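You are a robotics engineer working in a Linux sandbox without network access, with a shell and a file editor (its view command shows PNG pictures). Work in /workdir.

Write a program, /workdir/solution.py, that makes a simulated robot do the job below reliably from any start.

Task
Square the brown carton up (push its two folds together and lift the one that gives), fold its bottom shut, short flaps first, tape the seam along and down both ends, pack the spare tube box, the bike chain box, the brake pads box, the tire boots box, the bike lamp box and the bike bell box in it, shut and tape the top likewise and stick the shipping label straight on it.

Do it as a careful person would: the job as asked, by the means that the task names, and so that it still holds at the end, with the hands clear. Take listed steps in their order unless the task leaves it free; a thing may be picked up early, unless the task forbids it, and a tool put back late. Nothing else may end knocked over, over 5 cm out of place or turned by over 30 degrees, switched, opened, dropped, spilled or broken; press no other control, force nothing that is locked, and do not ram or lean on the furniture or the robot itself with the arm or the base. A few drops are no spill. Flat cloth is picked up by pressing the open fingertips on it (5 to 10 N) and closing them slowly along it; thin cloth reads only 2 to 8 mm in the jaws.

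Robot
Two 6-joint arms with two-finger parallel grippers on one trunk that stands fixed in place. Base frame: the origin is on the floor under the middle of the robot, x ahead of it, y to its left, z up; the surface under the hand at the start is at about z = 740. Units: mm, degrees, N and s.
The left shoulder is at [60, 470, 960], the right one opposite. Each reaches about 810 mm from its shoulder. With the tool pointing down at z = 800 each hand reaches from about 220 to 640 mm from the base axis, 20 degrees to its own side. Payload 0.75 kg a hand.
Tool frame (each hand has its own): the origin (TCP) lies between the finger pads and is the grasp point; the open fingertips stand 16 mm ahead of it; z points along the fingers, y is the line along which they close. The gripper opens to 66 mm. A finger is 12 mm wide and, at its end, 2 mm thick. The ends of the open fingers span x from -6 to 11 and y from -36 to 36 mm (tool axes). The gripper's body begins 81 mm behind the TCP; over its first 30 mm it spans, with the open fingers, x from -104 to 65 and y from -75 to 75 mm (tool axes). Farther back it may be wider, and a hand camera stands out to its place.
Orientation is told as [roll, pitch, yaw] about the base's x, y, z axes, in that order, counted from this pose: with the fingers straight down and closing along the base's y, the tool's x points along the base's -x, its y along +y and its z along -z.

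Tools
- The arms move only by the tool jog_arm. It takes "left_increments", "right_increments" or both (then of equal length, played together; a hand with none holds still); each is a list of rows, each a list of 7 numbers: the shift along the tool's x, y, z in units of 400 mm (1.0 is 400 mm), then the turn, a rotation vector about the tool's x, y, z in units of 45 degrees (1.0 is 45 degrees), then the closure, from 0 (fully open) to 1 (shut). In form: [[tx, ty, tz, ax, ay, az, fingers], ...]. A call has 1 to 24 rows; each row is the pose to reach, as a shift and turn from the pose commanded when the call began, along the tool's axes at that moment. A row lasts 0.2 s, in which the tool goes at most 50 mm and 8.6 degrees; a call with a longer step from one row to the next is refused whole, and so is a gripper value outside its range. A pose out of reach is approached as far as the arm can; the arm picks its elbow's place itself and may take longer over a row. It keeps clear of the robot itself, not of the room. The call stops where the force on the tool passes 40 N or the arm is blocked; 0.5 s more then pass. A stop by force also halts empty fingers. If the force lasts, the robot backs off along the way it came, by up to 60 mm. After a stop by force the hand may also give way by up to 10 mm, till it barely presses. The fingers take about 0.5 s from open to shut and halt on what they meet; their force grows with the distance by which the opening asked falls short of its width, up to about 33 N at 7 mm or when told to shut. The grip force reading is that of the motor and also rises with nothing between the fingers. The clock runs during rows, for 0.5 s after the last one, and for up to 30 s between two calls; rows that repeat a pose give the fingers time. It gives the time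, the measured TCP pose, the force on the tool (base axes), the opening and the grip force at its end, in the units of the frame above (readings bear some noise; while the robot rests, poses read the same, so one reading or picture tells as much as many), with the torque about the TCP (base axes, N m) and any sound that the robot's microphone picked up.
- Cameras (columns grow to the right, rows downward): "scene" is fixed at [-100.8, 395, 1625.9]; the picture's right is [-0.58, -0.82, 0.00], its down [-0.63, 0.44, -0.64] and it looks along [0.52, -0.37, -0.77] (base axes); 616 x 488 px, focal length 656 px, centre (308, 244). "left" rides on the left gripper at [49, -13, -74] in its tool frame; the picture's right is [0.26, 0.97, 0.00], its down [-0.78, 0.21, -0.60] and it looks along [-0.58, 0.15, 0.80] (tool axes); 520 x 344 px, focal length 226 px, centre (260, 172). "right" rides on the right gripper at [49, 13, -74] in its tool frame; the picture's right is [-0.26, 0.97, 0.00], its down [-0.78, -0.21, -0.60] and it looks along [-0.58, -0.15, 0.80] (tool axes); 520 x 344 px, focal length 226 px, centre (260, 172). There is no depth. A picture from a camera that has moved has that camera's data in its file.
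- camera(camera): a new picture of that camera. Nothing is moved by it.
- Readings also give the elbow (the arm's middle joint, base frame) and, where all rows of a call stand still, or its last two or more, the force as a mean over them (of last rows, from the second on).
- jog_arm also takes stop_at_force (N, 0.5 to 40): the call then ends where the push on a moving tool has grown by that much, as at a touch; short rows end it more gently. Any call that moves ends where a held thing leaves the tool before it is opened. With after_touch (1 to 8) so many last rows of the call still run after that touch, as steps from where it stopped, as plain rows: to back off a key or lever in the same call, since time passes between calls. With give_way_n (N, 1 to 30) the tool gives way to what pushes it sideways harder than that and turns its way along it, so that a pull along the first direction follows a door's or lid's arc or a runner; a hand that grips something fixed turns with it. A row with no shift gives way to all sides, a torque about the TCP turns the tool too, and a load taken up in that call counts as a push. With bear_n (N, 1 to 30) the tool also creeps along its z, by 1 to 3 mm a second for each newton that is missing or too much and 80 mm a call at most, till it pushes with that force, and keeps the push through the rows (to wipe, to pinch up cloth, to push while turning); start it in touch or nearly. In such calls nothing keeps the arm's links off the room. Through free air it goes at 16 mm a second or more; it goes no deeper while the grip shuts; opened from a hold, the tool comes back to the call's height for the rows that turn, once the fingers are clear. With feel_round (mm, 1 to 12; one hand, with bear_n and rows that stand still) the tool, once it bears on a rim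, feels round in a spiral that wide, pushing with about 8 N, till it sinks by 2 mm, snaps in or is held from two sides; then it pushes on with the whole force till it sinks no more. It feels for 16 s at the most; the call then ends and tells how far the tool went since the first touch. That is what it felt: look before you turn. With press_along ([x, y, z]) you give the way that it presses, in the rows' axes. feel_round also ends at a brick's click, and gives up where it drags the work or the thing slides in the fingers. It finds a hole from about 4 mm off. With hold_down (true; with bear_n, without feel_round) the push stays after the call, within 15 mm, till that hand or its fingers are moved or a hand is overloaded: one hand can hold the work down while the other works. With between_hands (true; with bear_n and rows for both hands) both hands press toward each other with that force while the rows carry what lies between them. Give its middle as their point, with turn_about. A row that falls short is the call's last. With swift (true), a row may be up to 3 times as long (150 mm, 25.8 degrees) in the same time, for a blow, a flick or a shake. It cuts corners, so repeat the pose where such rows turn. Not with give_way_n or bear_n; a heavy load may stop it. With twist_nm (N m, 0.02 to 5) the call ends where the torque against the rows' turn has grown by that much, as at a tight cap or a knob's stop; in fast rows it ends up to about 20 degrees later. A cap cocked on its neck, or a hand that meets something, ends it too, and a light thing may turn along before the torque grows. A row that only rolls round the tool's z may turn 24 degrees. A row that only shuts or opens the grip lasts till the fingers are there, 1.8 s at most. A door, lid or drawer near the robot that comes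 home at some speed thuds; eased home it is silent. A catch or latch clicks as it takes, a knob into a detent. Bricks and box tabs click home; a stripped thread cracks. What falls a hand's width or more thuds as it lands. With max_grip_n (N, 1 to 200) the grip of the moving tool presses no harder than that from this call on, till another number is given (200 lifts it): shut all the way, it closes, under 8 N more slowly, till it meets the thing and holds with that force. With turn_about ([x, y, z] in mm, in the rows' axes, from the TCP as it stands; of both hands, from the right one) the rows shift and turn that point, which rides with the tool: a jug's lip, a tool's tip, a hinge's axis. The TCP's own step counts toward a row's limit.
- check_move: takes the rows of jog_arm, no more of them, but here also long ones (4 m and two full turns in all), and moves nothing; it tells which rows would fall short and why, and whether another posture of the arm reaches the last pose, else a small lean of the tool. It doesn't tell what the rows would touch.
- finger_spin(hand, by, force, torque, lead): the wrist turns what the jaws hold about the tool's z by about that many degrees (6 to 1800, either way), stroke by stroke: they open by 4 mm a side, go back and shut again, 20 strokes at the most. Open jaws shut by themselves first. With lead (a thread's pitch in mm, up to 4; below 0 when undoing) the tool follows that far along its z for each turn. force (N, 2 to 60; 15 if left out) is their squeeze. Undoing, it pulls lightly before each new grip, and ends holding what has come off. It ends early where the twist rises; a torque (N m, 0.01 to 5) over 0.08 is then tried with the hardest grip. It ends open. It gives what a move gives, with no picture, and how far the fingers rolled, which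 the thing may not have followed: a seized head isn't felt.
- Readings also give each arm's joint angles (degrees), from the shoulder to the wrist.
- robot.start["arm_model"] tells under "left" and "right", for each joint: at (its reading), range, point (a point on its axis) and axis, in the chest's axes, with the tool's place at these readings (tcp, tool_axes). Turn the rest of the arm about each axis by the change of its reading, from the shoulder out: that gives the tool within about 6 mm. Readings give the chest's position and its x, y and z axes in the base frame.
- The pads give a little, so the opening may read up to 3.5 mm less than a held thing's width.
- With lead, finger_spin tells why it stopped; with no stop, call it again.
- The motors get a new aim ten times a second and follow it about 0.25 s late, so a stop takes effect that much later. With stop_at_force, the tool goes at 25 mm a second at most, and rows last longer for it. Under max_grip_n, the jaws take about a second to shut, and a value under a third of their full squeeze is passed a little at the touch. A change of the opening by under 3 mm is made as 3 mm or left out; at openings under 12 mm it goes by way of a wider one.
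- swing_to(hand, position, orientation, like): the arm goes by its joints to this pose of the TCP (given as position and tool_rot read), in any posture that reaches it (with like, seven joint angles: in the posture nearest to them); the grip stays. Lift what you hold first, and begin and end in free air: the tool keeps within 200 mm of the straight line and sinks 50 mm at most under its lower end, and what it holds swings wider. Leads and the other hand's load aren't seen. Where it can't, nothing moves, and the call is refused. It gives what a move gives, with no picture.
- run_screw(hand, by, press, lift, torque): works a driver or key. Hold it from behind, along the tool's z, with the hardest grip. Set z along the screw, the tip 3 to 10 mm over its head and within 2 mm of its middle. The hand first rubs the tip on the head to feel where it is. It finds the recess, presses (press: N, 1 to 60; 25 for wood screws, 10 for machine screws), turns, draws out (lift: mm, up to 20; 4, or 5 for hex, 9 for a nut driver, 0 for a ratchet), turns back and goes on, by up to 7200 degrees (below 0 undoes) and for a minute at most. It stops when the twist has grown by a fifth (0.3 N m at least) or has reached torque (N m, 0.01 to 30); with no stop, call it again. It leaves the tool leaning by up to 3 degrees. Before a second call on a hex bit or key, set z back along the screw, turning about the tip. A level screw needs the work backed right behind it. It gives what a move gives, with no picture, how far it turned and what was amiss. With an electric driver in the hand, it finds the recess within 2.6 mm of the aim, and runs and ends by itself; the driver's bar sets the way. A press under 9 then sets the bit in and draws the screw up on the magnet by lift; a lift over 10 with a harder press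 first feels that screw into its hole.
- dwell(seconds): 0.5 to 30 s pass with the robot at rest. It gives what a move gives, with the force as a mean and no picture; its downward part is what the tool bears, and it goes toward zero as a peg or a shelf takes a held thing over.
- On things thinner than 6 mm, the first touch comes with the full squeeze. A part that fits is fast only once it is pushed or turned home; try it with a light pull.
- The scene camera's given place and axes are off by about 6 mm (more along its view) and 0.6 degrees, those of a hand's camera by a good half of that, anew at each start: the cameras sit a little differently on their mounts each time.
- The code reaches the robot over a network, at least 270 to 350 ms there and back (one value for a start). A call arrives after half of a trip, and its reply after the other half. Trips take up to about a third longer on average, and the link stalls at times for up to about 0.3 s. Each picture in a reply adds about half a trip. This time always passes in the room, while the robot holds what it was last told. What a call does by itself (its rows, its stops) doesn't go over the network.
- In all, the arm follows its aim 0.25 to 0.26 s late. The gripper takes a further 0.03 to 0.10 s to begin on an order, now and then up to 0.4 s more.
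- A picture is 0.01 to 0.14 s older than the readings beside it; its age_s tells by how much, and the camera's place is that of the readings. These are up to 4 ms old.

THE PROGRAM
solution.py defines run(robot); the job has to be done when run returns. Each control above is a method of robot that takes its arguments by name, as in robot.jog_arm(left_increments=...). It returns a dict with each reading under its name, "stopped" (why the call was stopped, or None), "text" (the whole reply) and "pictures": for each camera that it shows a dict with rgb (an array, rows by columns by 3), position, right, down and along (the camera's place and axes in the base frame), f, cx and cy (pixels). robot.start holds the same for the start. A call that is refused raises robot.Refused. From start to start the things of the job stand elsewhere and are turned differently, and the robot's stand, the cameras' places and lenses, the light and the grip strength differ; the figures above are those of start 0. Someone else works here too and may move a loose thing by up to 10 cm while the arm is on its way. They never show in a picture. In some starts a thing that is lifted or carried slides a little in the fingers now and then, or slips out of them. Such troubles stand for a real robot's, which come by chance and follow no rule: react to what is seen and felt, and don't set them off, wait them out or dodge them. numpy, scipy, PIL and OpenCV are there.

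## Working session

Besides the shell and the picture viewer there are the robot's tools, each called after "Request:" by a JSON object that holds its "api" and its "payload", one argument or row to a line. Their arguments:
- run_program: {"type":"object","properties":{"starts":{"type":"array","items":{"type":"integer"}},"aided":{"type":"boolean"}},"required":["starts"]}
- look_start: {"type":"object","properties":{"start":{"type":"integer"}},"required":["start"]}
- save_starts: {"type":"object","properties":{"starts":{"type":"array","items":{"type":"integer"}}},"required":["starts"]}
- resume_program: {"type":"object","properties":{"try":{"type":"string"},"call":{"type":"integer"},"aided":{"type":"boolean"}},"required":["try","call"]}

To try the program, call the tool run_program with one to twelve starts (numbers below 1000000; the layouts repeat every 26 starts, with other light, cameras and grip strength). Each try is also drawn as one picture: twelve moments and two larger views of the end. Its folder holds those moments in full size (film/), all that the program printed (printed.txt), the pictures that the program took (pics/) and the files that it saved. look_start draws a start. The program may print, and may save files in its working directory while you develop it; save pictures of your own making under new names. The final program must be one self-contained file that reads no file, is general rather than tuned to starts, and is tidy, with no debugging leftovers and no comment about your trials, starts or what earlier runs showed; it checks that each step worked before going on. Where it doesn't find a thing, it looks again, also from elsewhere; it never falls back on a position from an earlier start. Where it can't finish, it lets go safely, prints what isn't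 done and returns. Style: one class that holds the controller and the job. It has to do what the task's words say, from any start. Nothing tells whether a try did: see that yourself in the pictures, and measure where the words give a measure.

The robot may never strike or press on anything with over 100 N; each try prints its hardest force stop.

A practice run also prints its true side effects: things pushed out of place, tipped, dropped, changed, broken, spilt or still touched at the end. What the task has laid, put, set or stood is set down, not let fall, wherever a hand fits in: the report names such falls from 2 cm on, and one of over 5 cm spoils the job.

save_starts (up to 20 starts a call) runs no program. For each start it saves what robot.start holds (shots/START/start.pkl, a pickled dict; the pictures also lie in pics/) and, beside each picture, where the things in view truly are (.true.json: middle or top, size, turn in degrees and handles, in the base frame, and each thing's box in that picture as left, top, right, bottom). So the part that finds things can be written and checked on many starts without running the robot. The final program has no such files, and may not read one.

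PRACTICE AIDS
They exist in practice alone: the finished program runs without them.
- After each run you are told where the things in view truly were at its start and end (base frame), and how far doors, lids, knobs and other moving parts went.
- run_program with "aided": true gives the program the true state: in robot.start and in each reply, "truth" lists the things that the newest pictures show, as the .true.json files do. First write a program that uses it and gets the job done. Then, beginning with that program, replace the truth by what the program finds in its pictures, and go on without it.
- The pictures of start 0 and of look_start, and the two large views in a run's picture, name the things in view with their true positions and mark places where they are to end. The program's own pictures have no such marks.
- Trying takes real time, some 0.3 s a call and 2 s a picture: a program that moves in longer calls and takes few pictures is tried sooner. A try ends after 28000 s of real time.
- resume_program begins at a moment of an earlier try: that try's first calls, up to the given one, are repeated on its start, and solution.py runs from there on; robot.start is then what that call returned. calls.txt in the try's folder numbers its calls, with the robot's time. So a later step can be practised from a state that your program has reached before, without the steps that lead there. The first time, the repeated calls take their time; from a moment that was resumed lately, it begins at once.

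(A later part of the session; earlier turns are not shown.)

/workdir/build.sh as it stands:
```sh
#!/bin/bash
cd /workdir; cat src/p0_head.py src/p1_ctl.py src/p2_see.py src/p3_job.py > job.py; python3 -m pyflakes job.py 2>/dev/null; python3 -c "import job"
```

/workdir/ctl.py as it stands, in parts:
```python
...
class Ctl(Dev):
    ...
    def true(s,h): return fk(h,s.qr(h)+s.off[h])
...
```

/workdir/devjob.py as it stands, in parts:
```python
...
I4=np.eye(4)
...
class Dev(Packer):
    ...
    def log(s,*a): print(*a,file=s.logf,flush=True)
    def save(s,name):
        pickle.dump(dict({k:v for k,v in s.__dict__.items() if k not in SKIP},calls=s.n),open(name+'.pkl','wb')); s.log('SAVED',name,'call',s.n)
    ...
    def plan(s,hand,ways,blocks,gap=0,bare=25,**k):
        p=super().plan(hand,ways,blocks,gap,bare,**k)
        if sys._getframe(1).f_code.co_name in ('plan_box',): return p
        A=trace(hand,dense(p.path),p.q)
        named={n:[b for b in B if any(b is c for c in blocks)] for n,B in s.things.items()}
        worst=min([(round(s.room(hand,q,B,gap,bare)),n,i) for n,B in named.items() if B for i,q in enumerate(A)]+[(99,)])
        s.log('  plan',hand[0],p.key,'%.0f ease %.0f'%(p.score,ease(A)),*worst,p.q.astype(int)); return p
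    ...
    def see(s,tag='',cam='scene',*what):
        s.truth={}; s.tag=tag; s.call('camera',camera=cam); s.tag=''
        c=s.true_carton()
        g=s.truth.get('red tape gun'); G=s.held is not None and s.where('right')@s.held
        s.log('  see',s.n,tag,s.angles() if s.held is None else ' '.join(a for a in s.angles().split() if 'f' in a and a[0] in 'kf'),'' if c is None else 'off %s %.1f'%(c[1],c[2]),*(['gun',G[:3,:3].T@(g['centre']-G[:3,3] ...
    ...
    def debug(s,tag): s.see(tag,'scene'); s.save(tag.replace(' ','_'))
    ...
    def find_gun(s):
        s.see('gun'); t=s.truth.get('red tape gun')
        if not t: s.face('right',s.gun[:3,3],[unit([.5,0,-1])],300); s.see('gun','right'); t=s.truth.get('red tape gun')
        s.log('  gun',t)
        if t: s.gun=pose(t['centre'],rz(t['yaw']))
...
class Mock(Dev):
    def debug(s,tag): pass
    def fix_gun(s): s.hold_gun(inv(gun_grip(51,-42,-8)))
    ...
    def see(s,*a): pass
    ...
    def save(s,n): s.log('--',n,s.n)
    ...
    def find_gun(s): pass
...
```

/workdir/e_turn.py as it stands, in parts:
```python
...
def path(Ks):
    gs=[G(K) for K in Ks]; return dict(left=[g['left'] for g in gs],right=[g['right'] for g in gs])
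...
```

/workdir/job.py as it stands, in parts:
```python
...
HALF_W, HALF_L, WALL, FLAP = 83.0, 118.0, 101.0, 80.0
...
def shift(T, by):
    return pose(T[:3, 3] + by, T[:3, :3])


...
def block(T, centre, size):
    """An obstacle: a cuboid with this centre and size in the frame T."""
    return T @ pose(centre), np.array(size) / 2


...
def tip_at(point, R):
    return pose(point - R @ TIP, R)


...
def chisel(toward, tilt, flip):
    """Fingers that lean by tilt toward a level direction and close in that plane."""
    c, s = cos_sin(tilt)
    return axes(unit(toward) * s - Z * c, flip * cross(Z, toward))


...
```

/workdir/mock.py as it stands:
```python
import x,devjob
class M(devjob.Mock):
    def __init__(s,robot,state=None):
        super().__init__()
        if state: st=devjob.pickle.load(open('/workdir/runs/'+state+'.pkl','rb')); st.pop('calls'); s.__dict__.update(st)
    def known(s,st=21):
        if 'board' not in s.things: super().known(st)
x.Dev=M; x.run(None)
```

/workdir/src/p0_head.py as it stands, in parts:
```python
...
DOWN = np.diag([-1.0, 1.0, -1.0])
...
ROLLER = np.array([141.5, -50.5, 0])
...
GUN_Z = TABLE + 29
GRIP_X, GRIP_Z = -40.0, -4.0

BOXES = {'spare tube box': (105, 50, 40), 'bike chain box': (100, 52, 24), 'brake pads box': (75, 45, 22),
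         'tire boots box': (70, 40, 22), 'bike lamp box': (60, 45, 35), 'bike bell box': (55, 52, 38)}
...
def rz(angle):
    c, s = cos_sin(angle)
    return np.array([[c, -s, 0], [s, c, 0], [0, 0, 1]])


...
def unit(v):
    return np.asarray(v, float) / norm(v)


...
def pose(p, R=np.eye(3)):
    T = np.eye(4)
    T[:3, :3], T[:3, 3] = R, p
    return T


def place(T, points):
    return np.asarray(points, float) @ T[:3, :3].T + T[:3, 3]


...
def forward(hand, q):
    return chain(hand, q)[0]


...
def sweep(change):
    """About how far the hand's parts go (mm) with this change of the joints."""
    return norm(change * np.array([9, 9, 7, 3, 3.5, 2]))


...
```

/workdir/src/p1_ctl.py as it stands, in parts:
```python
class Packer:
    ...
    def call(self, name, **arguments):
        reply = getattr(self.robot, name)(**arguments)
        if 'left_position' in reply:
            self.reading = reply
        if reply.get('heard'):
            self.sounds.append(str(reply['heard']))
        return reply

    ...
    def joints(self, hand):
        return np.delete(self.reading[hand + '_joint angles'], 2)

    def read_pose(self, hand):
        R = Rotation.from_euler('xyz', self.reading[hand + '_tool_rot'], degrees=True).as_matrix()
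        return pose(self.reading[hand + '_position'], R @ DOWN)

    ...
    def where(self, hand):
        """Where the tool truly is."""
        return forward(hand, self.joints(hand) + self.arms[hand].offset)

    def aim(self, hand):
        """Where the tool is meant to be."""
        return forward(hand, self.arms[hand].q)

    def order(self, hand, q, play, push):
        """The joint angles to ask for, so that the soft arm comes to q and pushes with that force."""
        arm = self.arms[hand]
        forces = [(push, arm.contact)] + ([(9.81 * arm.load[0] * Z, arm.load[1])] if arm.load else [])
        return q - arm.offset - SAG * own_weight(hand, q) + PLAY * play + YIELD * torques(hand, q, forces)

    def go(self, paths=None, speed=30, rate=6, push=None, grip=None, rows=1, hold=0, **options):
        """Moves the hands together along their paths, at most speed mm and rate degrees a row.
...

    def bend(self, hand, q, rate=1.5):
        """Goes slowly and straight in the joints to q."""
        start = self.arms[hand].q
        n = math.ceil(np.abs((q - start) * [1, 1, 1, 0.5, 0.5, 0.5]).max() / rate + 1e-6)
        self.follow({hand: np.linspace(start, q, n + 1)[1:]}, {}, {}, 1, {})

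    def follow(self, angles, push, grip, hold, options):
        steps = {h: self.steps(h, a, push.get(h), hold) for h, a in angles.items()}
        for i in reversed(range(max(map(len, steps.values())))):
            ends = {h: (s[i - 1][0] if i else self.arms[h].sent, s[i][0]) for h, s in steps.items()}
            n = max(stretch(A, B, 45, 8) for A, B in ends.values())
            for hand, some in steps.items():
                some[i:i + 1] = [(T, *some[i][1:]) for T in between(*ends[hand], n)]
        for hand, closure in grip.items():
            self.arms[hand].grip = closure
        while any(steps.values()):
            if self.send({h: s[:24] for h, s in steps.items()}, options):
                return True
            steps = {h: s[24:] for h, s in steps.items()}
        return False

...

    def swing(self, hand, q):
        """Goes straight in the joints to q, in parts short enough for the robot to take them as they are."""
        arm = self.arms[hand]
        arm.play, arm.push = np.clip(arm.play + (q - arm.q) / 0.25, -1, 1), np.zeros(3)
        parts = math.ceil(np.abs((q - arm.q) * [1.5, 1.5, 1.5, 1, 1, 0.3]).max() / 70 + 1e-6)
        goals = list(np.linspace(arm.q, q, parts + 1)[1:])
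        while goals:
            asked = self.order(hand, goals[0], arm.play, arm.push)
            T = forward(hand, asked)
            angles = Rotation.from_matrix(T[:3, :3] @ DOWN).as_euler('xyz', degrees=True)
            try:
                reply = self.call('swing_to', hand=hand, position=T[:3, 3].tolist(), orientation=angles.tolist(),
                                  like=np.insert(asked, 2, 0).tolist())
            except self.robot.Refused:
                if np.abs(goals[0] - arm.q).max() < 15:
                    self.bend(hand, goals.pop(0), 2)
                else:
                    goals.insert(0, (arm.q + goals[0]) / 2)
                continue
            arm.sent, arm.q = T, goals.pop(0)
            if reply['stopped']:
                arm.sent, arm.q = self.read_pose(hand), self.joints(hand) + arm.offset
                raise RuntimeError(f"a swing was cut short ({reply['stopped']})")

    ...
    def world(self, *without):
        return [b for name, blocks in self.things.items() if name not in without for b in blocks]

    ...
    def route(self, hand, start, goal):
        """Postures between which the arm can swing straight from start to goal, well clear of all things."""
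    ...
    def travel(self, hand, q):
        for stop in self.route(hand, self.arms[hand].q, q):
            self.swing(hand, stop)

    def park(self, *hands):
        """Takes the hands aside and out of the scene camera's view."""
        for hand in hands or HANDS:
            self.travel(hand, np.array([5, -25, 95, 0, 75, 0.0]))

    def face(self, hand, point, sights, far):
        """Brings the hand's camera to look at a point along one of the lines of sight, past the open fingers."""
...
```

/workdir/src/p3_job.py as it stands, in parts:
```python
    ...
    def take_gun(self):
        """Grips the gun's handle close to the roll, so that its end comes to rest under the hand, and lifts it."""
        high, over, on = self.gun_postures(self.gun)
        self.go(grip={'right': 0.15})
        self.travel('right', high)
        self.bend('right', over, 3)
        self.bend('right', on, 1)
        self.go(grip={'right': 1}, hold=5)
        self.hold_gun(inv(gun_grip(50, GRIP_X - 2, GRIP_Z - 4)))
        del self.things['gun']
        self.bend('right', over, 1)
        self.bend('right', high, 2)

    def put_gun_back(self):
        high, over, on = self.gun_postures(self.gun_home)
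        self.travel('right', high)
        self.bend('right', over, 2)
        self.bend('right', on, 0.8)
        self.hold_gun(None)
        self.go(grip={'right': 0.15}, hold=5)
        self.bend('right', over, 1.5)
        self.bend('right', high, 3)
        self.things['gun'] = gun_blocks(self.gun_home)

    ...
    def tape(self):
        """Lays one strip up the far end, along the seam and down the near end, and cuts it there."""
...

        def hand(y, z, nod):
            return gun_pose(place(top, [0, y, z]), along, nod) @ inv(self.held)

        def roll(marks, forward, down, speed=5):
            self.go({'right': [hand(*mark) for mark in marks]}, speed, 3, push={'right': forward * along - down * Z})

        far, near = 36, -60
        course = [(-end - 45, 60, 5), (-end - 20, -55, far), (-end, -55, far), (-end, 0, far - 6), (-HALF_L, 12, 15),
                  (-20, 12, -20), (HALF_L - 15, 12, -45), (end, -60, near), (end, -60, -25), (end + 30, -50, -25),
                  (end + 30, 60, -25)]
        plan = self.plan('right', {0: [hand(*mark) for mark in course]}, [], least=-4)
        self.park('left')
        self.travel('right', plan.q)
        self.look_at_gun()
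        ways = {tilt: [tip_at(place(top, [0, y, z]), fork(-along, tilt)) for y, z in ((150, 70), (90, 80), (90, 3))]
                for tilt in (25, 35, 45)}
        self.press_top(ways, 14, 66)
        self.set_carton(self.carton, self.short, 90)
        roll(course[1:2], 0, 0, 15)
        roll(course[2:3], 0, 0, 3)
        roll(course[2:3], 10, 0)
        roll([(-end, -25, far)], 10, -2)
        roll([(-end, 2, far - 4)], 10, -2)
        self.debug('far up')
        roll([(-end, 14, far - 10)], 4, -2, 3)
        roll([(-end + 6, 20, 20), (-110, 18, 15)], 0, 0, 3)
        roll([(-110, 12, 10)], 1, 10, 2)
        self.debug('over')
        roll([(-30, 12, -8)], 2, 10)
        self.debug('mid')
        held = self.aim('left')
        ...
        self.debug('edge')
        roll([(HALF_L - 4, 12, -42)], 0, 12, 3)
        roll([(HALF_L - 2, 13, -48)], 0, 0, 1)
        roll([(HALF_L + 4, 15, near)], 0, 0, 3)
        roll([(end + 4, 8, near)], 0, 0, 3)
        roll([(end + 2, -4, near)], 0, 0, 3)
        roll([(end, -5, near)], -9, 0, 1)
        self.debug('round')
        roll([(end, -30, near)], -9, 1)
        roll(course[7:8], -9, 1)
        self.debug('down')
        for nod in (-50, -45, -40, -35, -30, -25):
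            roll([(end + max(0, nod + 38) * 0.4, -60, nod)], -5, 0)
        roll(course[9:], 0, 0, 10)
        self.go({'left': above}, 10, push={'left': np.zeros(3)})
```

Request:
{"api": "resume_program", "payload": {
  "try": "runs/065_start21",
  "call": 517,
  "aided": true
}}

```text
start 21: the program crashed; ended at 1252 s after 67 calls; force stops 1, the hardest at 50 N; side effects: bs gun is still touched; picture: runs/067_start21/film.png
truly, at the start (base frame, mm): brown carton middle [405.0, 35.0, 742.0], turned -90.0 degrees; spare tube box middle [535.0, 345.0, 760.0], turned -4.0 degrees; brown carton inside top [360.0, 35.0, 823.0], turned -90.0 degrees; bike chain box middle [525.0, 240.0, 752.0], turned 3.0 degrees; brake pads box middle [410.0, 350.0, 751.0], turned 5.0 degrees; tire boots box middle [405.0, 245.0, 751.0], turned -6.0 degrees; bike lamp box middle [305.0, 345.0, 757.0], turned -86.0 degrees; bike bell box middle [305.0, 240.0, 759.0], turned -95.0 degrees; shipping label middle [490.0, -500.0, 815.0], turned -90.0 degrees; brown carton back bottom flap middle [314.0, -125.0, 751.0], turned to 0.0 degrees (shut 90.0, open 0.0); brown carton back wall middle [405.0, -125.0, 751.0], turned to 178.0 degrees (shut 90.0, open 0.0); brown carton front bottom flap middle [314.0, 35.0, 742.0], turned to 0.0 degrees (shut 90.0, open 0.0); brown carton left bottom flap middle [318.0, 70.0, 748.0], turned to 0.0 degrees (shut 90.0, open 0.0); brown carton back top flap middle [496.0, -125.0, 751.0], turned to 0.0 degrees (shut 90.0, open 0.0); brown carton left wall middle [405.0, 70.0, 748.0], turned to 2.0 degrees (shut 90.0, open 0.0); brown carton front top flap middle [496.0, 35.0, 742.0], turned to 0.0 degrees (shut 90.0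, open 0.0)
truly, at the end (base frame, mm): brown carton middle [465.0, 17.0, 792.0], turned -39.0 degrees; bike chain box middle [524.0, 237.0, 752.0], turned 3.0 degrees; shipping label middle [490.0, -500.0, 815.0], turned -90.0 degrees; brown carton front top flap middle [439.0, -14.0, 843.0], turned to 90.4 degrees (shut 90.0, open 0.0); red tape gun middle [268.0, 21.0, 1042.0], turned -42.0 degrees; brown carton back top flap middle [389.0, -80.0, 843.0], turned to 90.2 degrees (shut 90.0, open 0.0); brown carton left top flap middle [356.0, 2.0, 838.0], turned to 92.0 degrees (shut 90.0, open 0.0); brown carton left wall middle [324.0, 27.0, 792.0], turned to 88.7 degrees (shut 90.0, open 0.0); leaflet middle [764.0, -60.0, 873.0], turned -90.0 degrees
truly, parts that move: brown carton back bottom flap turns from 90 (shut) to 0 (open) degrees: 0 at the start, 0 to 0 on the way, 0 at the end; brown carton back wall turns from 90 (shut) to 0 (open) degrees: 178 at the start, 91.2 to 178 on the way, 91.3 at the end; brown carton front bottom flap turns from 90 (shut) to 0 (open) degrees: 0 at the start, 0 to 0 on the way, 0 at the end; brown carton left bottom flap turns from 90 (shut) to 0 (open) degrees: 0 at the start, 0 to 0 on the way, 0 at the end; brown carton back top flap turns from 90 (shut) to 0 (open) degrees: 0 at the start, 0 to 90.3 on the way, 90.2 at the end; brown carton left wall turns from 90 (shut) to 0 (open) degrees: 2 at the start, 2 to 88.8 on the way, 88.7 at the end; brown carton front top flap turns from 90 (shut) to 0 (open) degrees: 0 at the start, 0 to 90.4 on the way, 90.4 at the end; brown carton right top flap turns from 90 (shut) to 0 (open) degrees: 90.3 at the start, 90.3 to 91.1 on the way, 91.1 at the end
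Traceback (most recent call last):
  File "/workdir/x.py", line 5, in run
    d.take_gun(); d.verbose=1; d.tape(); d.verbose=0; d.park('left'); d.put_gun_back(); d.park(); d.debug('back')
                                                      ~~~~~~^^^^^^^^
  File "/workdir/job.py", line 568, in park
    self.travel(hand, np.array([5, -25, 95, 0, 75, 0.0]))
    ~~~~~~~~~~~^^^^^^^^^^^^^^^^^^^^^^^^^^^^^^^^^^^^^^^^^^
  File "/workdir/job.py", line 563, in travel
    self.swing(hand, stop)
    ~~~~~~~~~~^^^^^^^^^^^^
  File "/workdir/job.py", line 485, in swing
    raise RuntimeError(f"a swing was cut short ({reply['stopped']})")
RuntimeError: a swing was cut short (stopped (left hand): the force on the tool passed its limit at 50 N (the readings are from after the stop); the commanded pose is now the measured one)
```

```bash
cd /workdir && W=200 ./last.sh 4 0.8 200,20,600,340 | grep -v "^  plan\|SAVED"
```

```text
runs/067_start21
resumed 065_start21/long
  see 518 gun  
  gun {'name': 'red tape gun', 'centre': [445.0, -351.0, 769.0], 'size': [307.0, 125.0, 58.0], 'yaw': 7.0, 'tilt': 0, 'foot_top_z': [740.0, 798.0], 'handles': [[354.0, -380.0, 769.0]]}
  see 533  ktf=52 ftf=52 off [-1.3 -1.2  0.8 -1.2] 0.7 gun [-0.1  1.6 -2.4] 91 ('red tape gun', [588.0, -235.0, 1041.0], 128.0, 91)
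   fix gun [-0.1  1.6 -2.4] 1.2360898052879468
#534 l[386 440 1182]e[-2 -1 1]F[5 -2 6]
#537 l[339 -33 859]e[4 -3 11]F[1 -2 10]
#538 l[338 -31 846]e[2 -1 -3]F[3 -8 15]
#539 roller[-2 -153 -56]g21.7 T0.40
#540 roller[-2 -131 -62]g21.7 T0.29
#541 roller[3 -117 -61]g23.1 T1.04 rip
#542 roller[4 -117 -31]g22.8 T1.33 rip, snap, rip
#543 roller[4 -116 -3]g23.1 T1.17 rip, rip
  see 544 far up ktf=90 ftf=90 off [-2.  -0.6  0.9 -1.4] 0.7 gun [-0.6  3.3  1. ] 90
#545 roller[7 -105 16]g21.7 T0.22
#546 roller[-1 -110 14]g21.7 T0.24
#547 roller[0 -112 12]g21.7 T0.64 rip
  see 548 over ktf=90 ftf=90 off [-2.2 -0.4  0.9 -1.3] 0.6 gun [2.3 0.6 1.3] 90
#549 roller[1 -35 12]g21.7 T0.25 rip, rip, rip, rip
#550 roller[2 -23 12]g21.7 T0.17
  see 551 mid ktf=90 ftf=90 off [-2.1  0.1  1.1 -1.3] 0.5 gun [ 2.2 -0.5  2.2] 90
#552 l[337 -30 862]e[1 0 -2]F[1 -1 -5]
#553 l[259 33 909]e[0 -1 0]F[4 -9 -2]
#554 l[260 35 909]e[1 0 0]F[2 -8 -2]
#559 l[458 -69 850]e[-2 -2 3]F[3 -2 4]
#560 l[457 -69 845]e[-3 -2 -3]F[-11 12 19]
  see 561 hold ktf=90 ftf=90 off [-2.1 -0.1  1.2 -1.3] 0.5 gun [ 2.4 -0.5  2.4] 90
#562 roller[1 20 11]g22.0 T0.49 rip, rip
#563 roller[-3 61 7]g22.0 T0.63 rip, rip
#564 roller[-5 98 5]g22.4 T0.74 rip, rip
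  see 565 edge ktf=90 ftf=90 off [-2.1  0.1  1.1 -1.3] 0.5 gun [-0.3  2.4  3.1] 89
#566 roller[-5 109 4]g22.4 T0.66
#567 roller[-1 117 12]g21.7 T0.42 rip
#568 roller[-1 124 13]g21.7 T0.55
#569 roller[0 135 8]g21.7 T0.41
#570 roller[0 136 -5]g21.7 T0.38
#571 roller[3 124 -8]g23.1 T1.15 rip
  see 572 round ktf=90 ftf=90 off [-1.9 -0.6  0.9 -1.3] 0.4 gun [ 7.7 -4.1  2.8] 91
#573 roller[2 125 -35]g23.1 T1.21 rip
#574 roller[2 124 -66]g23.1 T1.34 snap, rip
  see 575 down ktf=90 ftf=90 off [-1.2 -0.6  1.  -1.3] 0.5 gun [ 8.2 -2.9  3.4] 91
#576 roller[1 122 -63]g22.8 T0.27 rip
#577 roller[1 125 -60]g22.8 T0.31
#578 roller[2 130 -59]g22.8 T0.32
#579 roller[2 134 -59]g22.8 T0.33
#580 roller[3 138 -56]g22.8 T0.36
#581 roller[3 143 -55]g22.8 T0.47
#582 roller[-2 161 54]g22.0 T0.35 snap
#583 l[456 -69 881]e[-4 -1 -15]F[3 -3 -11]
  File "/workdir/x.py", line 5, in run
    d.take_gun(); d.verbose=1; d.tape(); d.verbose=0; d.park('left'); d.put_gun_back(); d.park(); d.debug('back')
                                                      ~~~~~~^^^^^^^^
  File "/workdir/job.py", line 568, in park
    self.travel(hand, np.array([5, -25, 95, 0, 75, 0.0]))
```

```bash
cd /workdir && tail -n 4 runs/067_start21/calls.txt | cut -c1-400; cat > t3.py <<'E'
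from devjob import *
d=Mock(); st=pickle.load(open('/workdir/runs/067_start21/down.pkl','rb')); st.pop('calls'); d.__dict__.update(st)
print(d.things.keys(), d.arms['left'].q, d.carton)
E
python3 t3.py; python3 - <<'E'
import cv2,glob,numpy as np
F=sorted(glob.glob('/workdir/runs/067_start21/film/*.png')); print(F)
E
```

```text
581 1244.9 s jog_arm
582 1248.5 s jog_arm
583 1250.3 s jog_arm
584 1251.6 s swing_to
dict_keys(['table', 'platform', 'board', 'feeder', 'walls', 'short flaps', 'long flaps']) [41.7 57.8 46.8 47.8 56.8 11.4] [[  0.6  -0.8  -0.  404.8]
 [  0.8   0.6  -0.  -87. ]
 [  0.   -0.    1.  844. ]
 [  0.    0.    0.    1. ]]
['/workdir/runs/067_start21/film/00_1110s.png', '/workdir/runs/067_start21/film/01_1111s.png', '/workdir/runs/067_start21/film/02_1111s.png', '/workdir/runs/067_start21/film/03_1144s.png', '/workdir/runs/067_start21/film/04_1166s.png', '/workdir/runs/067_start21/film/05_1177s.png', '/workdir/runs/067_start21/film/06_1185s.png', '/workdir/runs/067_start21/film/07_1201s.png', '/workdir/runs/067_start21/film/08_1213s.png', '/workdir/runs/067_start21/film/09_1230s.png', '/workdir/runs/067_start21/film/10_1235s.png', '/workdir/runs/067_start21/film/11_1252s.png']
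```

View /workdir/runs/067_start21/film.png

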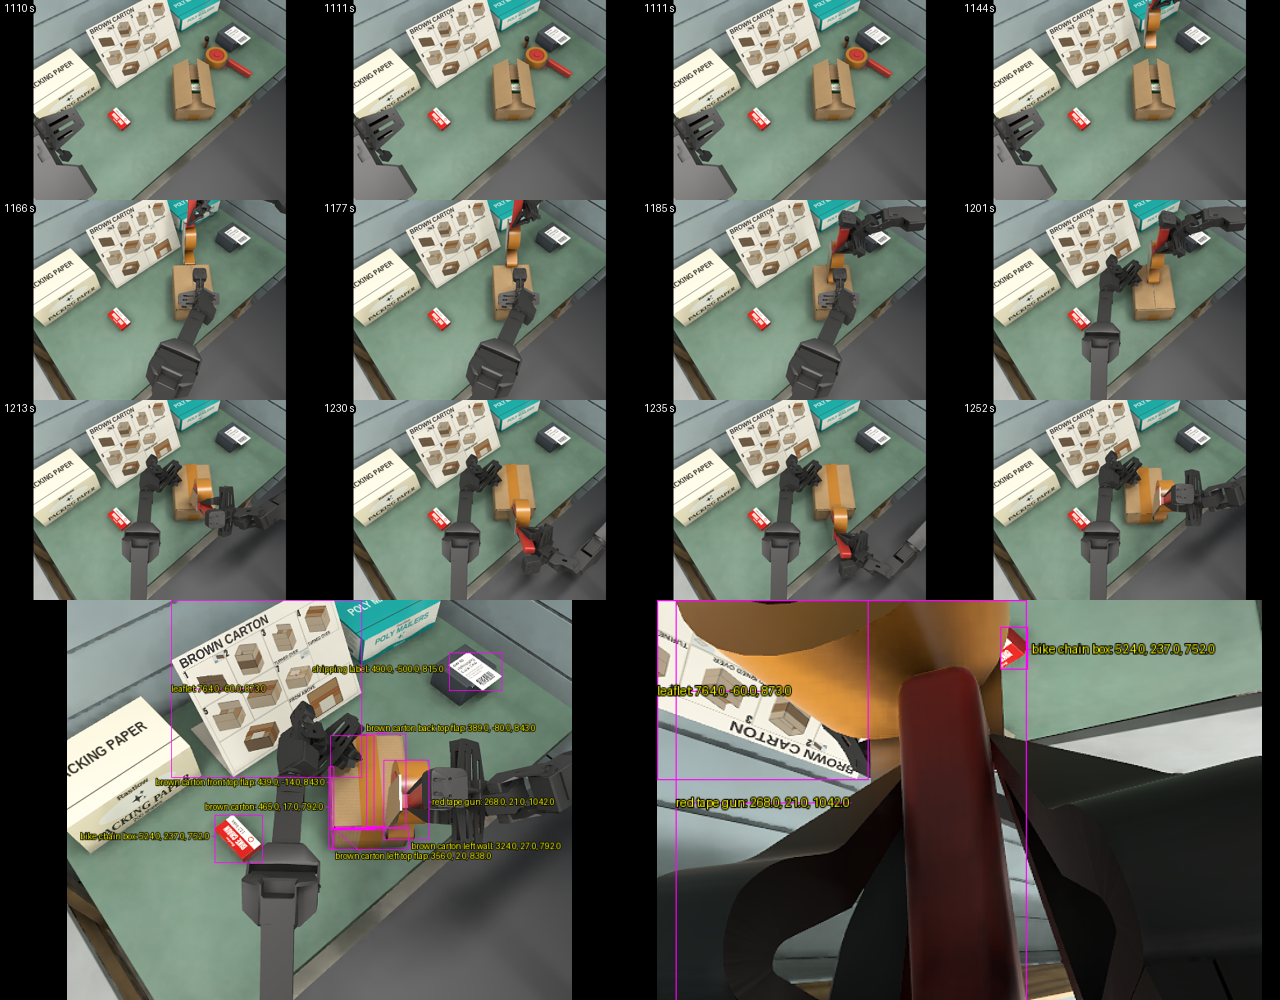

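```bash
cd /workdir
python3 - <<'E'
p='src/p1_ctl.py'; s=open(p).read()
a=s.index("    def bend("); b=s.index("    def follow(")
s=s[:a]+'''    def bend(self, hand, q, speed=25):
        """Goes straight in the joints to q, easing in and out, at about speed mm a row."""
        start = self.arms[hand].q
        shares = (1 - np.cos(np.linspace(0, np.pi, math.ceil(sweep(q - start) / speed) + 3)[1:])) / 2
        self.follow({hand: start + np.outer(shares, q - start)}, {}, {}, 0, {})

'''+s[b:]
a=s.index("    def swing("); b=s.index("    # ---",a)
s=s[:a]+'''    def swing(self, hand, q):
        """Goes straight in the joints to q in short swings; unlike rows, these can pass a straight wrist."""
        arm = self.arms[hand]
        arm.play, arm.push = np.clip(arm.play + (q - arm.q) / 0.25, -1, 1), np.zeros(3)
        for goal in np.linspace(arm.q, q, math.ceil(sweep(q - arm.q) / 90) + 1)[1:]:
            asked = self.order(hand, goal, arm.play, arm.push)
            T = forward(hand, asked)
            angles = Rotation.from_matrix(T[:3, :3] @ DOWN).as_euler('xyz', degrees=True)
            try:
                reply = self.call('swing_to', hand=hand, position=T[:3, 3].tolist(), orientation=angles.tolist(),
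                                  like=np.insert(asked, 2, 0).tolist())
            except self.robot.Refused:
                self.bend(hand, goal, 8)
                continue
            arm.sent, arm.q = T, goal
            if reply['stopped']:
                arm.sent, arm.q = self.read_pose(hand), self.joints(hand) + arm.offset
                raise RuntimeError(f"a swing was cut short ({reply['stopped']})")

'''+s[b:]
s=s.replace('''        for stop in self.route(hand, self.arms[hand].q, q):
            self.swing(hand, stop)
''','''        """Brings the arm through free air to the posture q."""
        arm = self.arms[hand]
        for stop in self.route(hand, arm.q, q):
            line = np.linspace(arm.q, stop, 60)
            for straight, part in itertools.groupby(line, lambda p: abs(p[4] - arm.offset[4]) < 10):
                (self.swing if straight else self.bend)(hand, list(part)[-1])
''')
open(p,'w').write(s)
p='src/p3_job.py'; s=open(p).read()
s=s.replace("self.bend('right', over, 3)","self.bend('right', over, 20)").replace("self.bend('right', on, 1)","self.bend('right', on, 6)").replace("self.bend('right', over, 1)","self.bend('right', over, 6)").replace("self.bend('right', high, 2)","self.bend('right', high, 14)").replace("self.bend('right', over, 2)","self.bend('right', over, 14)").replace("self.bend('right', on, 0.8)","self.bend('right', on, 5)").replace("self.bend('right', over, 1.5)","self.bend('right', over, 10)").replace("self.bend('right', high, 3)","self.bend('right', high, 20)")
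s=s.replace("(-end - 20, -55, far), (-end, -55, far)","(-end - 20, -24, far), (-end, -24, far)")
s=s.replace("(end, -60, near), (end, -60, -25), (end + 30, -50, -25),","(end, -40, near), (end, -40, -25), (end + 30, -30, -25),")
s=s.replace("        roll([(-end, -25, far)], 10, -2)\n","")
s=s.replace('''        roll([(end, -30, near)], -9, 1)
        roll(course[7:8], -9, 1)
''','''        roll([(end, -20, near)], -9, 1)
        _, y, z = place(inv(top) @ self.where('right') @ self.held, ROLLER)
        last = -20 - (TAB + z - 1.15 * (end - y))
        roll([(end, last, near)], -9, 1, 3)
''')
s=s.replace("* 0.4, -60, nod)]","* 0.4, last, nod)]")
open(p,'w').write(s)
p='src/p0_head.py'; s=open(p).read()
s=s.replace("GRIP_X, GRIP_Z = -40.0, -4.0\n","GRIP_X, GRIP_Z = -40.0, -4.0\nTAB = 46.0\n")
open(p,'w').write(s)
E
cat > x.py <<'E'
from devjob import *
def run(robot):
    d=Dev(robot,'065_start21/long'); s=d; d.verbose=0
    d.gun=pose([444,-351,769],rz(7)); d.find_gun()
    dbg=d.debug; d.debug=lambda t:0
    d.take_gun(); d.verbose=1; d.tape(); d.verbose=0; d.park('left'); d.put_gun_back(); d.park(); del d.debug; d.debug('back')
    C=d.carton
    d.face('left',place(C,[0,118,-40]),[C[:3,:3]@unit([a,-1,-.7]) for a in (0,-.5,.5)],190); d.see('near','left'); d.park('left')
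    d.face('right',place(C,[0,-118,-40]),[C[:3,:3]@unit([a,1,-.9]) for a in (0,-.5,.5,1)],190); d.see('far','right')
    d.face('right',np.array([490,-500,815.]),[unit([.6,0,-1]),unit([1,0,-1])],250); d.see('label','right')
    d.face('right',np.array([460,-500,815.]),[unit([.6,-1,-.5]),unit([.3,-1,-.5])],200); d.see('label','right')
    d.face('right',np.array([440,-500,815.]),[unit([1,-.3,-.1]),unit([1,-.5,-.1])],170); d.see('label','right')
E
./build.sh; sed -i 's/def debug(s,tag): pass/def debug(s,tag): pass/' devjob.py; python3 mock.py | grep -v "^#"
```

```text
  plan r 0 19 ease 30 99 [ 17  23  61  26  64 -36]
  plan l 25 20 ease 36 98 platform 5 [ 68  19  91 -15  47  37]
  plan l (30, -1) 20 ease 20 95 board 1 [41 54 43 44 61 16]
  plan l (2, 240) 30 ease 45 29 platform 0 [ 83  32  88 -45  61  62]
  plan r (3, 100) 30 ease 45 39 long flaps 0 [ 12  39  75  41  76 -88]
  plan r (0, 160) 30 ease 45 99 [ -3  -2 112   0  59 -22]
  plan r (0, 200) 30 ease 45 43 gun 0 [ 33  24 111 -50  75  72]
  plan r (0, 220) 30 ease 30 26 gun 0 [  27   17  161 -129   64  145]
```

Request:
{"api": "resume_program", "payload": {
  "try": "runs/065_start21",
  "call": 517,
  "aided": true
}}

```text
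start 21: the program ran to its end; ended at 1373 s after 92 calls; force stops 0; side effects: none; picture: runs/068_start21/film.png
truly, at the start (base frame, mm): brown carton middle [405.0, 35.0, 742.0], turned -90.0 degrees; spare tube box middle [535.0, 345.0, 760.0], turned -4.0 degrees; brown carton inside top [360.0, 35.0, 823.0], turned -90.0 degrees; bike chain box middle [525.0, 240.0, 752.0], turned 3.0 degrees; brake pads box middle [410.0, 350.0, 751.0], turned 5.0 degrees; tire boots box middle [405.0, 245.0, 751.0], turned -6.0 degrees; bike lamp box middle [305.0, 345.0, 757.0], turned -86.0 degrees; bike bell box middle [305.0, 240.0, 759.0], turned -95.0 degrees; shipping label middle [490.0, -500.0, 815.0], turned -90.0 degrees; brown carton back bottom flap middle [314.0, -125.0, 751.0], turned to 0.0 degrees (shut 90.0, open 0.0); brown carton back wall middle [405.0, -125.0, 751.0], turned to 178.0 degrees (shut 90.0, open 0.0); brown carton front bottom flap middle [314.0, 35.0, 742.0], turned to 0.0 degrees (shut 90.0, open 0.0); brown carton left bottom flap middle [318.0, 70.0, 748.0], turned to 0.0 degrees (shut 90.0, open 0.0); brown carton back top flap middle [496.0, -125.0, 751.0], turned to 0.0 degrees (shut 90.0, open 0.0); brown carton left wall middle [405.0, 70.0, 748.0], turned to 2.0 degrees (shut 90.0, open 0.0); brown carton front top flap middle [496.0, 35.0, 742.0], turned to 0.0 degrees (shut 90.0, open 0.0)
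truly, at the end (base frame, mm): brown carton middle [454.0, -23.0, 792.0], turned -39.0 degrees; bike chain box middle [524.0, 237.0, 752.0], turned 3.0 degrees; shipping label middle [490.0, -500.0, 815.0], turned -90.0 degrees; label feeder middle [516.0, -500.0, 777.0], turned -90.0 degrees; red tape gun middle [444.0, -354.0, 769.0], turned 7.0 degrees; brown carton back wall middle [353.0, -152.0, 792.0], turned to 91.3 degrees (shut 90.0, open 0.0); brown carton back top flap middle [378.0, -121.0, 843.0], turned to 90.3 degrees (shut 90.0, open 0.0); brown carton front top flap middle [428.0, -55.0, 843.0], turned to 90.4 degrees (shut 90.0, open 0.0); brown carton left top flap middle [345.0, -39.0, 838.0], turned to 92.0 degrees (shut 90.0, open 0.0); brown carton left bottom flap middle [344.0, -39.0, 750.0], turned to 96.3 degrees (shut 90.0, open 0.0)
truly, parts that move: brown carton back bottom flap turns from 90 (shut) to 0 (open) degrees: 0 at the start, 0 to 0 on the way, 0 at the end; brown carton back wall turns from 90 (shut) to 0 (open) degrees: 178 at the start, 91.3 to 178 on the way, 91.3 at the end; brown carton front bottom flap turns from 90 (shut) to 0 (open) degrees: 0 at the start, 0 to 0 on the way, 0 at the end; brown carton left bottom flap turns from 90 (shut) to 0 (open) degrees: 0 at the start, 0 to 96.3 on the way, 96.3 at the end; brown carton back top flap turns from 90 (shut) to 0 (open) degrees: 0 at the start, 0 to 90.3 on the way, 90.3 at the end; brown carton left wall turns from 90 (shut) to 0 (open) degrees: 2 at the start, 2 to 88.7 on the way, 88.7 at the end; brown carton front top flap turns from 90 (shut) to 0 (open) degrees: 0 at the start, 0 to 90.4 on the way, 90.4 at the end; brown carton right top flap turns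 from 90 (shut) to 0 (open) degrees: 90.3 at the start, 90.3 to 91.2 on the way, 91.1 at the end
```

```bash
cd /workdir && W=200 ./last.sh 3 1.1 200,20,600,340 | grep -v "^  plan\| l\["
```

```text
runs/068_start21
resumed 065_start21/long
  see 518 gun  
  gun {'name': 'red tape gun', 'centre': [445.0, -351.0, 769.0], 'size': [307.0, 125.0, 58.0], 'yaw': 7.0, 'tilt': 0, 'foot_top_z': [740.0, 798.0], 'handles': [[354.0, -380.0, 769.0]]}
#530 roller[-304 -384 60]g21.7 T0.36
#531 roller[-45 -185 110]g21.7 T0.27
#532 roller[-1 -174 59]g21.7 T0.25
  see 533  ktf=52 ftf=52 off [-1.4 -1.4  0.9 -1.2] 0.7 gun [-0.   1.8 -1.1] 91 ('red tape gun', [589.0, -239.0, 1041.0], 128.0, 91)
   fix gun [-0.   1.8 -1.1] 1.0825380215872495
#539 roller[-2 -150 -23]g21.7 T0.37
#540 roller[-1 -131 -31]g21.7 T0.30
#541 roller[4 -116 -30]g23.1 T1.07 rip
#542 roller[4 -116 -1]g23.1 T1.01 rip
#543 roller[7 -104 17]g21.7 T0.20
#544 roller[0 -110 14]g21.7 T0.29
#545 roller[0 -110 11]g22.0 T0.77 rip
#546 roller[3 -36 12]g22.0 T0.40 rip, rip, rip, rip
#547 roller[1 -24 12]g22.0 T0.21
#557 roller[1 19 11]g22.0 T0.56 rip, rip
#558 roller[-4 60 6]g22.4 T0.64 rip, rip
#559 roller[-5 97 4]g22.4 T0.71 rip, rip
#560 roller[-6 109 4]g22.4 T0.63
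#561 roller[-3 117 11]g21.7 T0.49 rip
#562 roller[-1 125 12]g21.7 T0.55
#563 roller[0 135 7]g21.7 T0.49
#564 roller[0 136 -4]g21.7 T0.34
#565 roller[3 122 -11]g23.1 T1.25 rip
#566 roller[3 122 -23]g23.1 T1.16
#567 roller[2 122 -36]g23.1 T1.19 rip
#568 roller[1 119 -39]g22.8 T0.44 snap, rip
#569 roller[1 119 -39]g22.8 T0.37 snap
#570 roller[1 121 -40]g22.8 T0.38
#571 roller[1 122 -38]g22.8 T0.48
#572 roller[1 123 -39]g22.8 T0.46
#573 roller[1 124 -37]g22.8 T0.41
#574 roller[-1 161 58]g22.4 T0.35
  see 589 back  
SAVED back call 589
  see 593 near ktf=90 kw=91 ftf=90 lbf=96 ltf=92 lw=88 off [-1.1 -0.1  1.1 -1.2] 0.5
  see 599 far ktf=90 kw=91 ftf=90 lbf=96 ltf=92 lw=88 rtf=91 rw=88 off [-1.3 -0.6  0.7 -1.3] 0.6
  see 602 label ktf=90 kw=91 rw=88 off [-1.4 -1.1  1.1 -1.4] 0.6
  see 605 label ktf=90 kw=91 ftf=90 lbf=96 ltf=92 lw=88 off [-1.1 -0.1  1.1 -1.2] 0.5
  see 609 label ktf=90 kw=91 ftf=90 lbf=96 ltf=92 off [-1.1 -0.1  1.2 -1.2] 0.5
```

View /workdir/v/a.png

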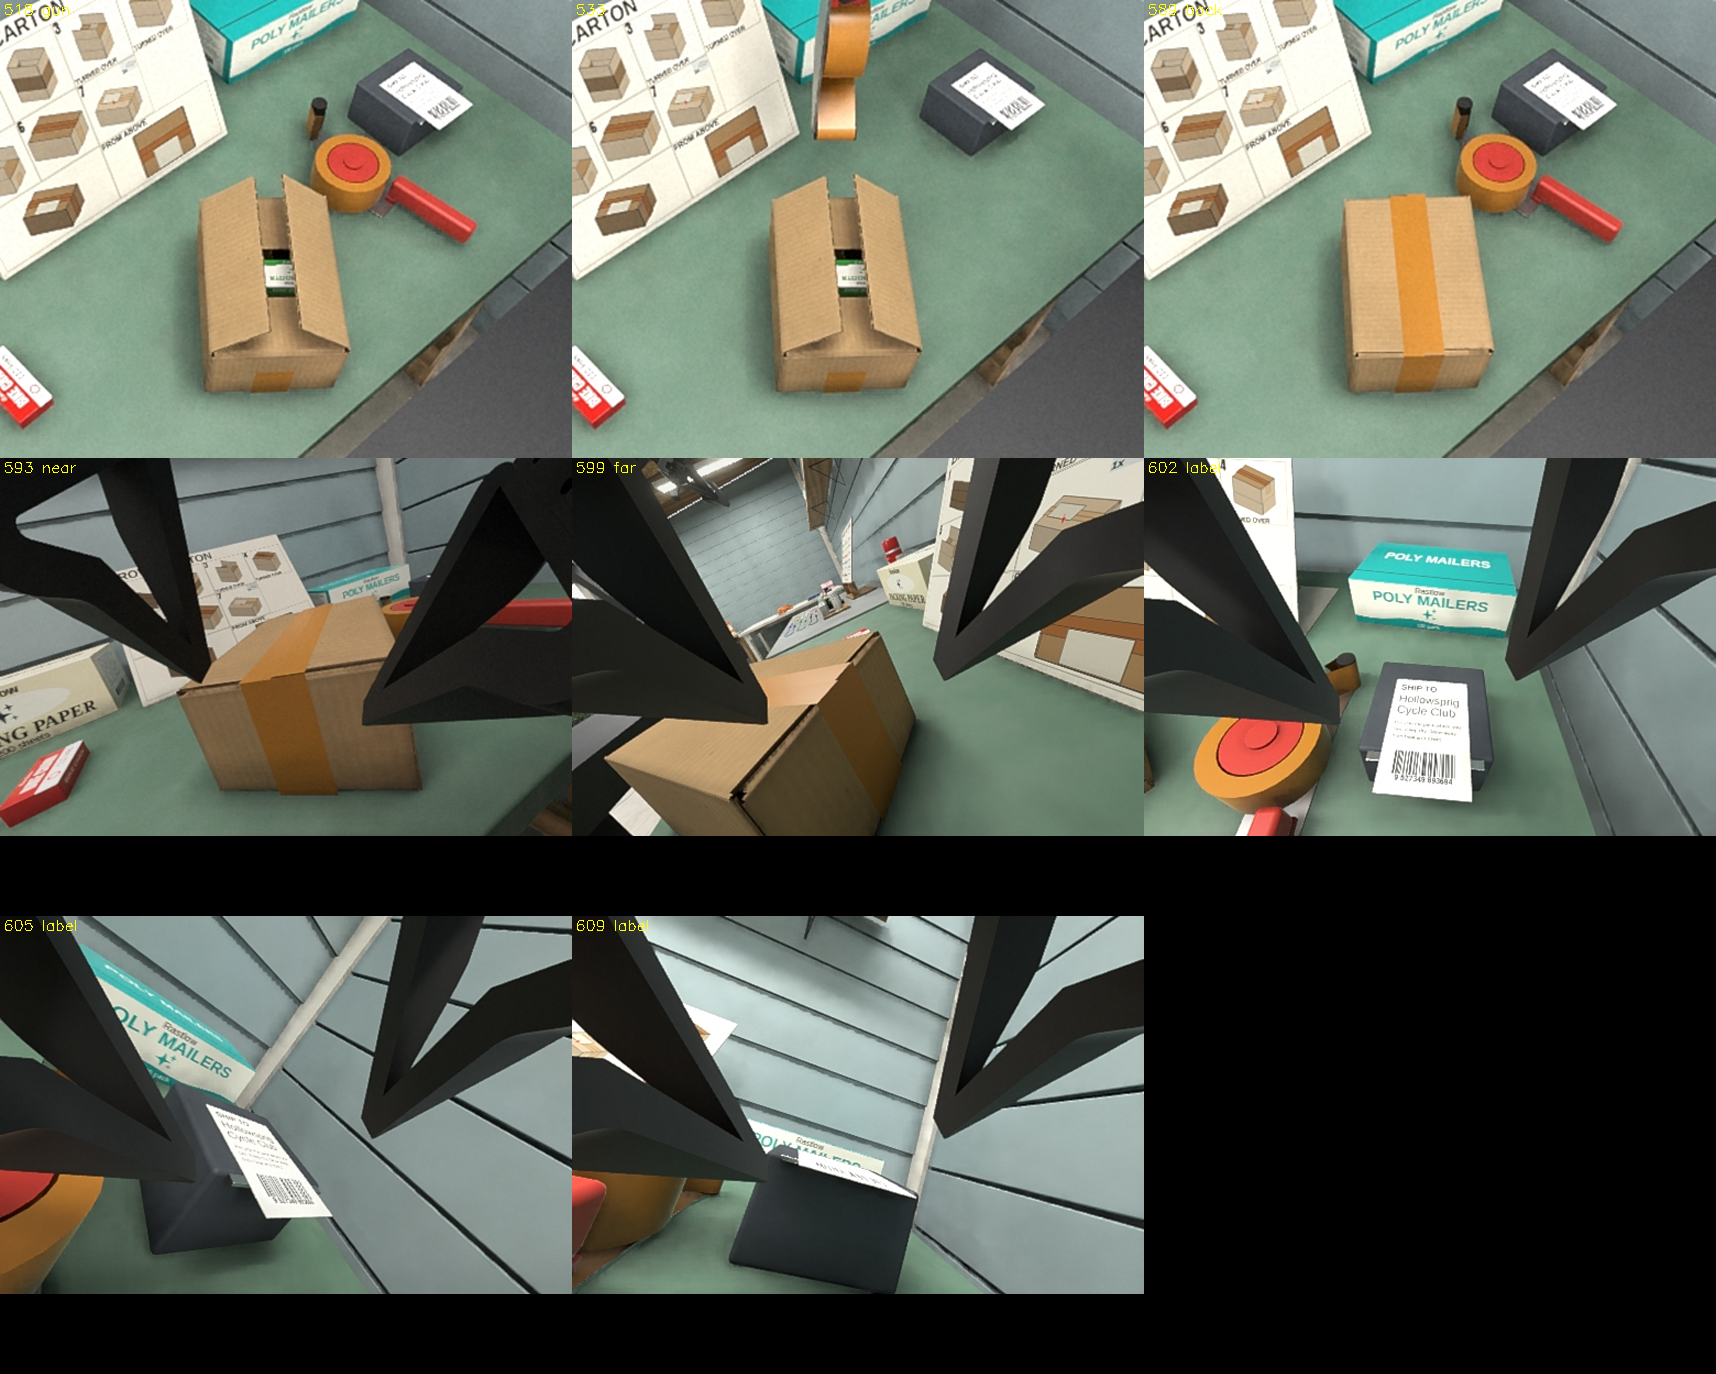

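```bash
cd /workdir
sed -i 's/\* 0.4, last, nod)\]/* 0.4, last + 5, nod)]/' src/p3_job.py; ./build.sh
python3 - <<'E'
import json,glob
for i in range(22):
    T={}
    for f in glob.glob(f'/workdir/shots/{i}/pics/*.true.json'):
        J=json.load(open(f)); J=J if isinstance(J,list) else J.get('things',J)
        for t in J: T[t['name']]=t
    print(i,*[(n[:5],[int(v) for v in T[n]['centre'][:2]],int(T[n]['yaw'])) for n in ('shipping label','label feeder','red tape gun','leaflet','brown carton') if n in T])
E
cat > x.py <<'E'
from devjob import *
def run(robot):
    d=Dev(robot,'068_start21/back'); s=d; d.verbose=1
    d.things['wall']=[block(I4,[500,-680,1000],[2000,100,2000])]
    def lab(tag,cam):
        d.see(tag,cam); d.log('     ',d.truth.get('shipping label'))
    d.face('left',np.array([715,-130,810.]),[unit([1,-.2,-.45]),unit([1,-.4,-.5])],190); d.see('leaflet','left')
    d.face('left',np.array([450,-490,860.]),[unit([0,-1,-.25]),unit([.1,-1,-.3])],520)
    G=tip_at(np.array([433+12,-500,815.]),chisel(X,55,1))
    ways={f:[tip_at(np.array([433+12,-500,815.]),chisel(X,55,f))@pose([0,0,-k]) for k in (50,0)] for f in (1,-1)}
    for w in ways.values(): w[0]=shift(w[1],-40*X)
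    p=d.plan('right',ways,d.world('feeder'),30); d.go(grip={'right':.55}); d.travel('right',p.q); d.go({'right':p.path[1]},5,hold=2); lab('at','left'); d.save('at')
    d.go(grip={'right':1},hold=5); lab('shut','left'); lab('shut','right')
    G=d.aim('right')
    for k,v in enumerate(([0,0,10],[0,0,30],[-10,0,55],[-20,0,90],[-20,0,150])):
        d.go({'right':shift(G,v)},3); lab('up%d'%k,'left')
    lab('up','right'); lab('up','scene'); d.save('up')
E
python3 mock.py | grep -v "^#\|None"
```

```text
0 ('shipp', [506, -535], -88) ('brown', [420, -2], -95)
1 ('shipp', [459, -549], -89) ('brown', [387, 29], -106)
2 ('shipp', [473, -516], -128) ('brown', [499, 24], -86)
3 ('shipp', [599, -524], -119) ('brown', [452, 58], -75)
4 ('shipp', [520, -547], -79) ('brown', [486, 43], -85)
5 ('shipp', [551, -533], -85) ('brown', [355, 50], -63)
6 ('shipp', [447, -522], -81) ('brown', [372, 33], -90)
7 ('shipp', [732, -474], -87) ('brown', [476, 81], -81)
8 ('shipp', [377, -475], -85) ('brown', [392, 97], -65)
9 ('shipp', [566, -507], -101) ('brown', [443, -13], -123)
10 ('shipp', [549, -493], -67) ('brown', [363, 75], -83)
11 ('shipp', [515, -530], -79) ('brown', [417, 49], -70)
12 ('shipp', [519, -506], -93) ('brown', [502, 56], -95)
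13 ('shipp', [428, -542], -89)
14 ('shipp', [430, -526], -104) ('brown', [412, 41], -68)
15 ('shipp', [388, -531], -103) ('brown', [371, 68], -76)
16 ('shipp', [404, -506], -99) ('brown', [357, 57], -76)
17 ('shipp', [653, -534], -81) ('brown', [485, 26], -87)
18 ('shipp', [472, -487], -123) ('brown', [464, 85], -88)
19 ('shipp', [505, -514], -111) ('brown', [398, 34], -62)
20 ('shipp', [474, -511], -90) ('brown', [366, 55], -57)
21 ('shipp', [490, -500], -90) ('brown', [405, 35], -90)Traceback (most recent call last):
  File "/workdir/mock.py", line 8, in <module>
    x.Dev=M; x.run(None)
             ~~~~~^^^^^^
  File "/workdir/x.py", line 7, in run
    d.face('left',np.array([715,-130,810.]),[unit([1,-.2,-.45]),unit([1,-.4,-.5])],190); d.see('leaflet','left')
    ~~~~~~^^^^^^^^^^^^^^^^^^^^^^^^^^^^^^^^^^^^^^^^^^^^^^^^^^^^^^^^^^^^^^^^^^^^^^^^^^^^^
  File "/workdir/job.py", line 576, in face
    plan = self.plan(hand, ways, self.world() + self.other_arm(hand), 66, 0, enough=30, least=8)
  File "/workdir/devjob.py", line 50, in plan
    p=super().plan(hand,ways,blocks,gap,bare,**k)
  File "/workdir/job.py", line 524, in plan
    raise RuntimeError(f'the {hand} arm finds no free way')
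RuntimeError: the left arm finds no free way
```

```bash
cd /workdir && python3 - <<'E'
s=open('x.py').read()
s=s.replace("d.face('left',np.array([715,-130,810.]),[unit([1,-.2,-.45]),unit([1,-.4,-.5])],190); d.see('leaflet','left')","d.face('right',np.array([725,-110,815.]),[unit([1,.2,-.7]),unit([1,.4,-.8]),unit([1,.5,-.6])],230); d.see('leaflet','right'); d.park('right')")
s=s.replace("[unit([0,-1,-.25]),unit([.1,-1,-.3])],520","[unit([0,-1,-.25]),unit([.1,-1,-.3]),unit([.2,-1,-.25])],430")
open('x.py','w').write(s)
E
python3 mock.py | grep -v "^#\|None"
```

```text
  plan r (1, 140) 30 ease 39 55 board 0 [29 43 57 -1 45  0]
  plan l (2, 280) 28 ease 28 98 long flaps 0 [  57   48   49 -144  -33  125]
  plan r -1 20 ease 35 60 gun 0 [ -8  14 158  -9 -47 -88]
-- at 19
-- up 25
```

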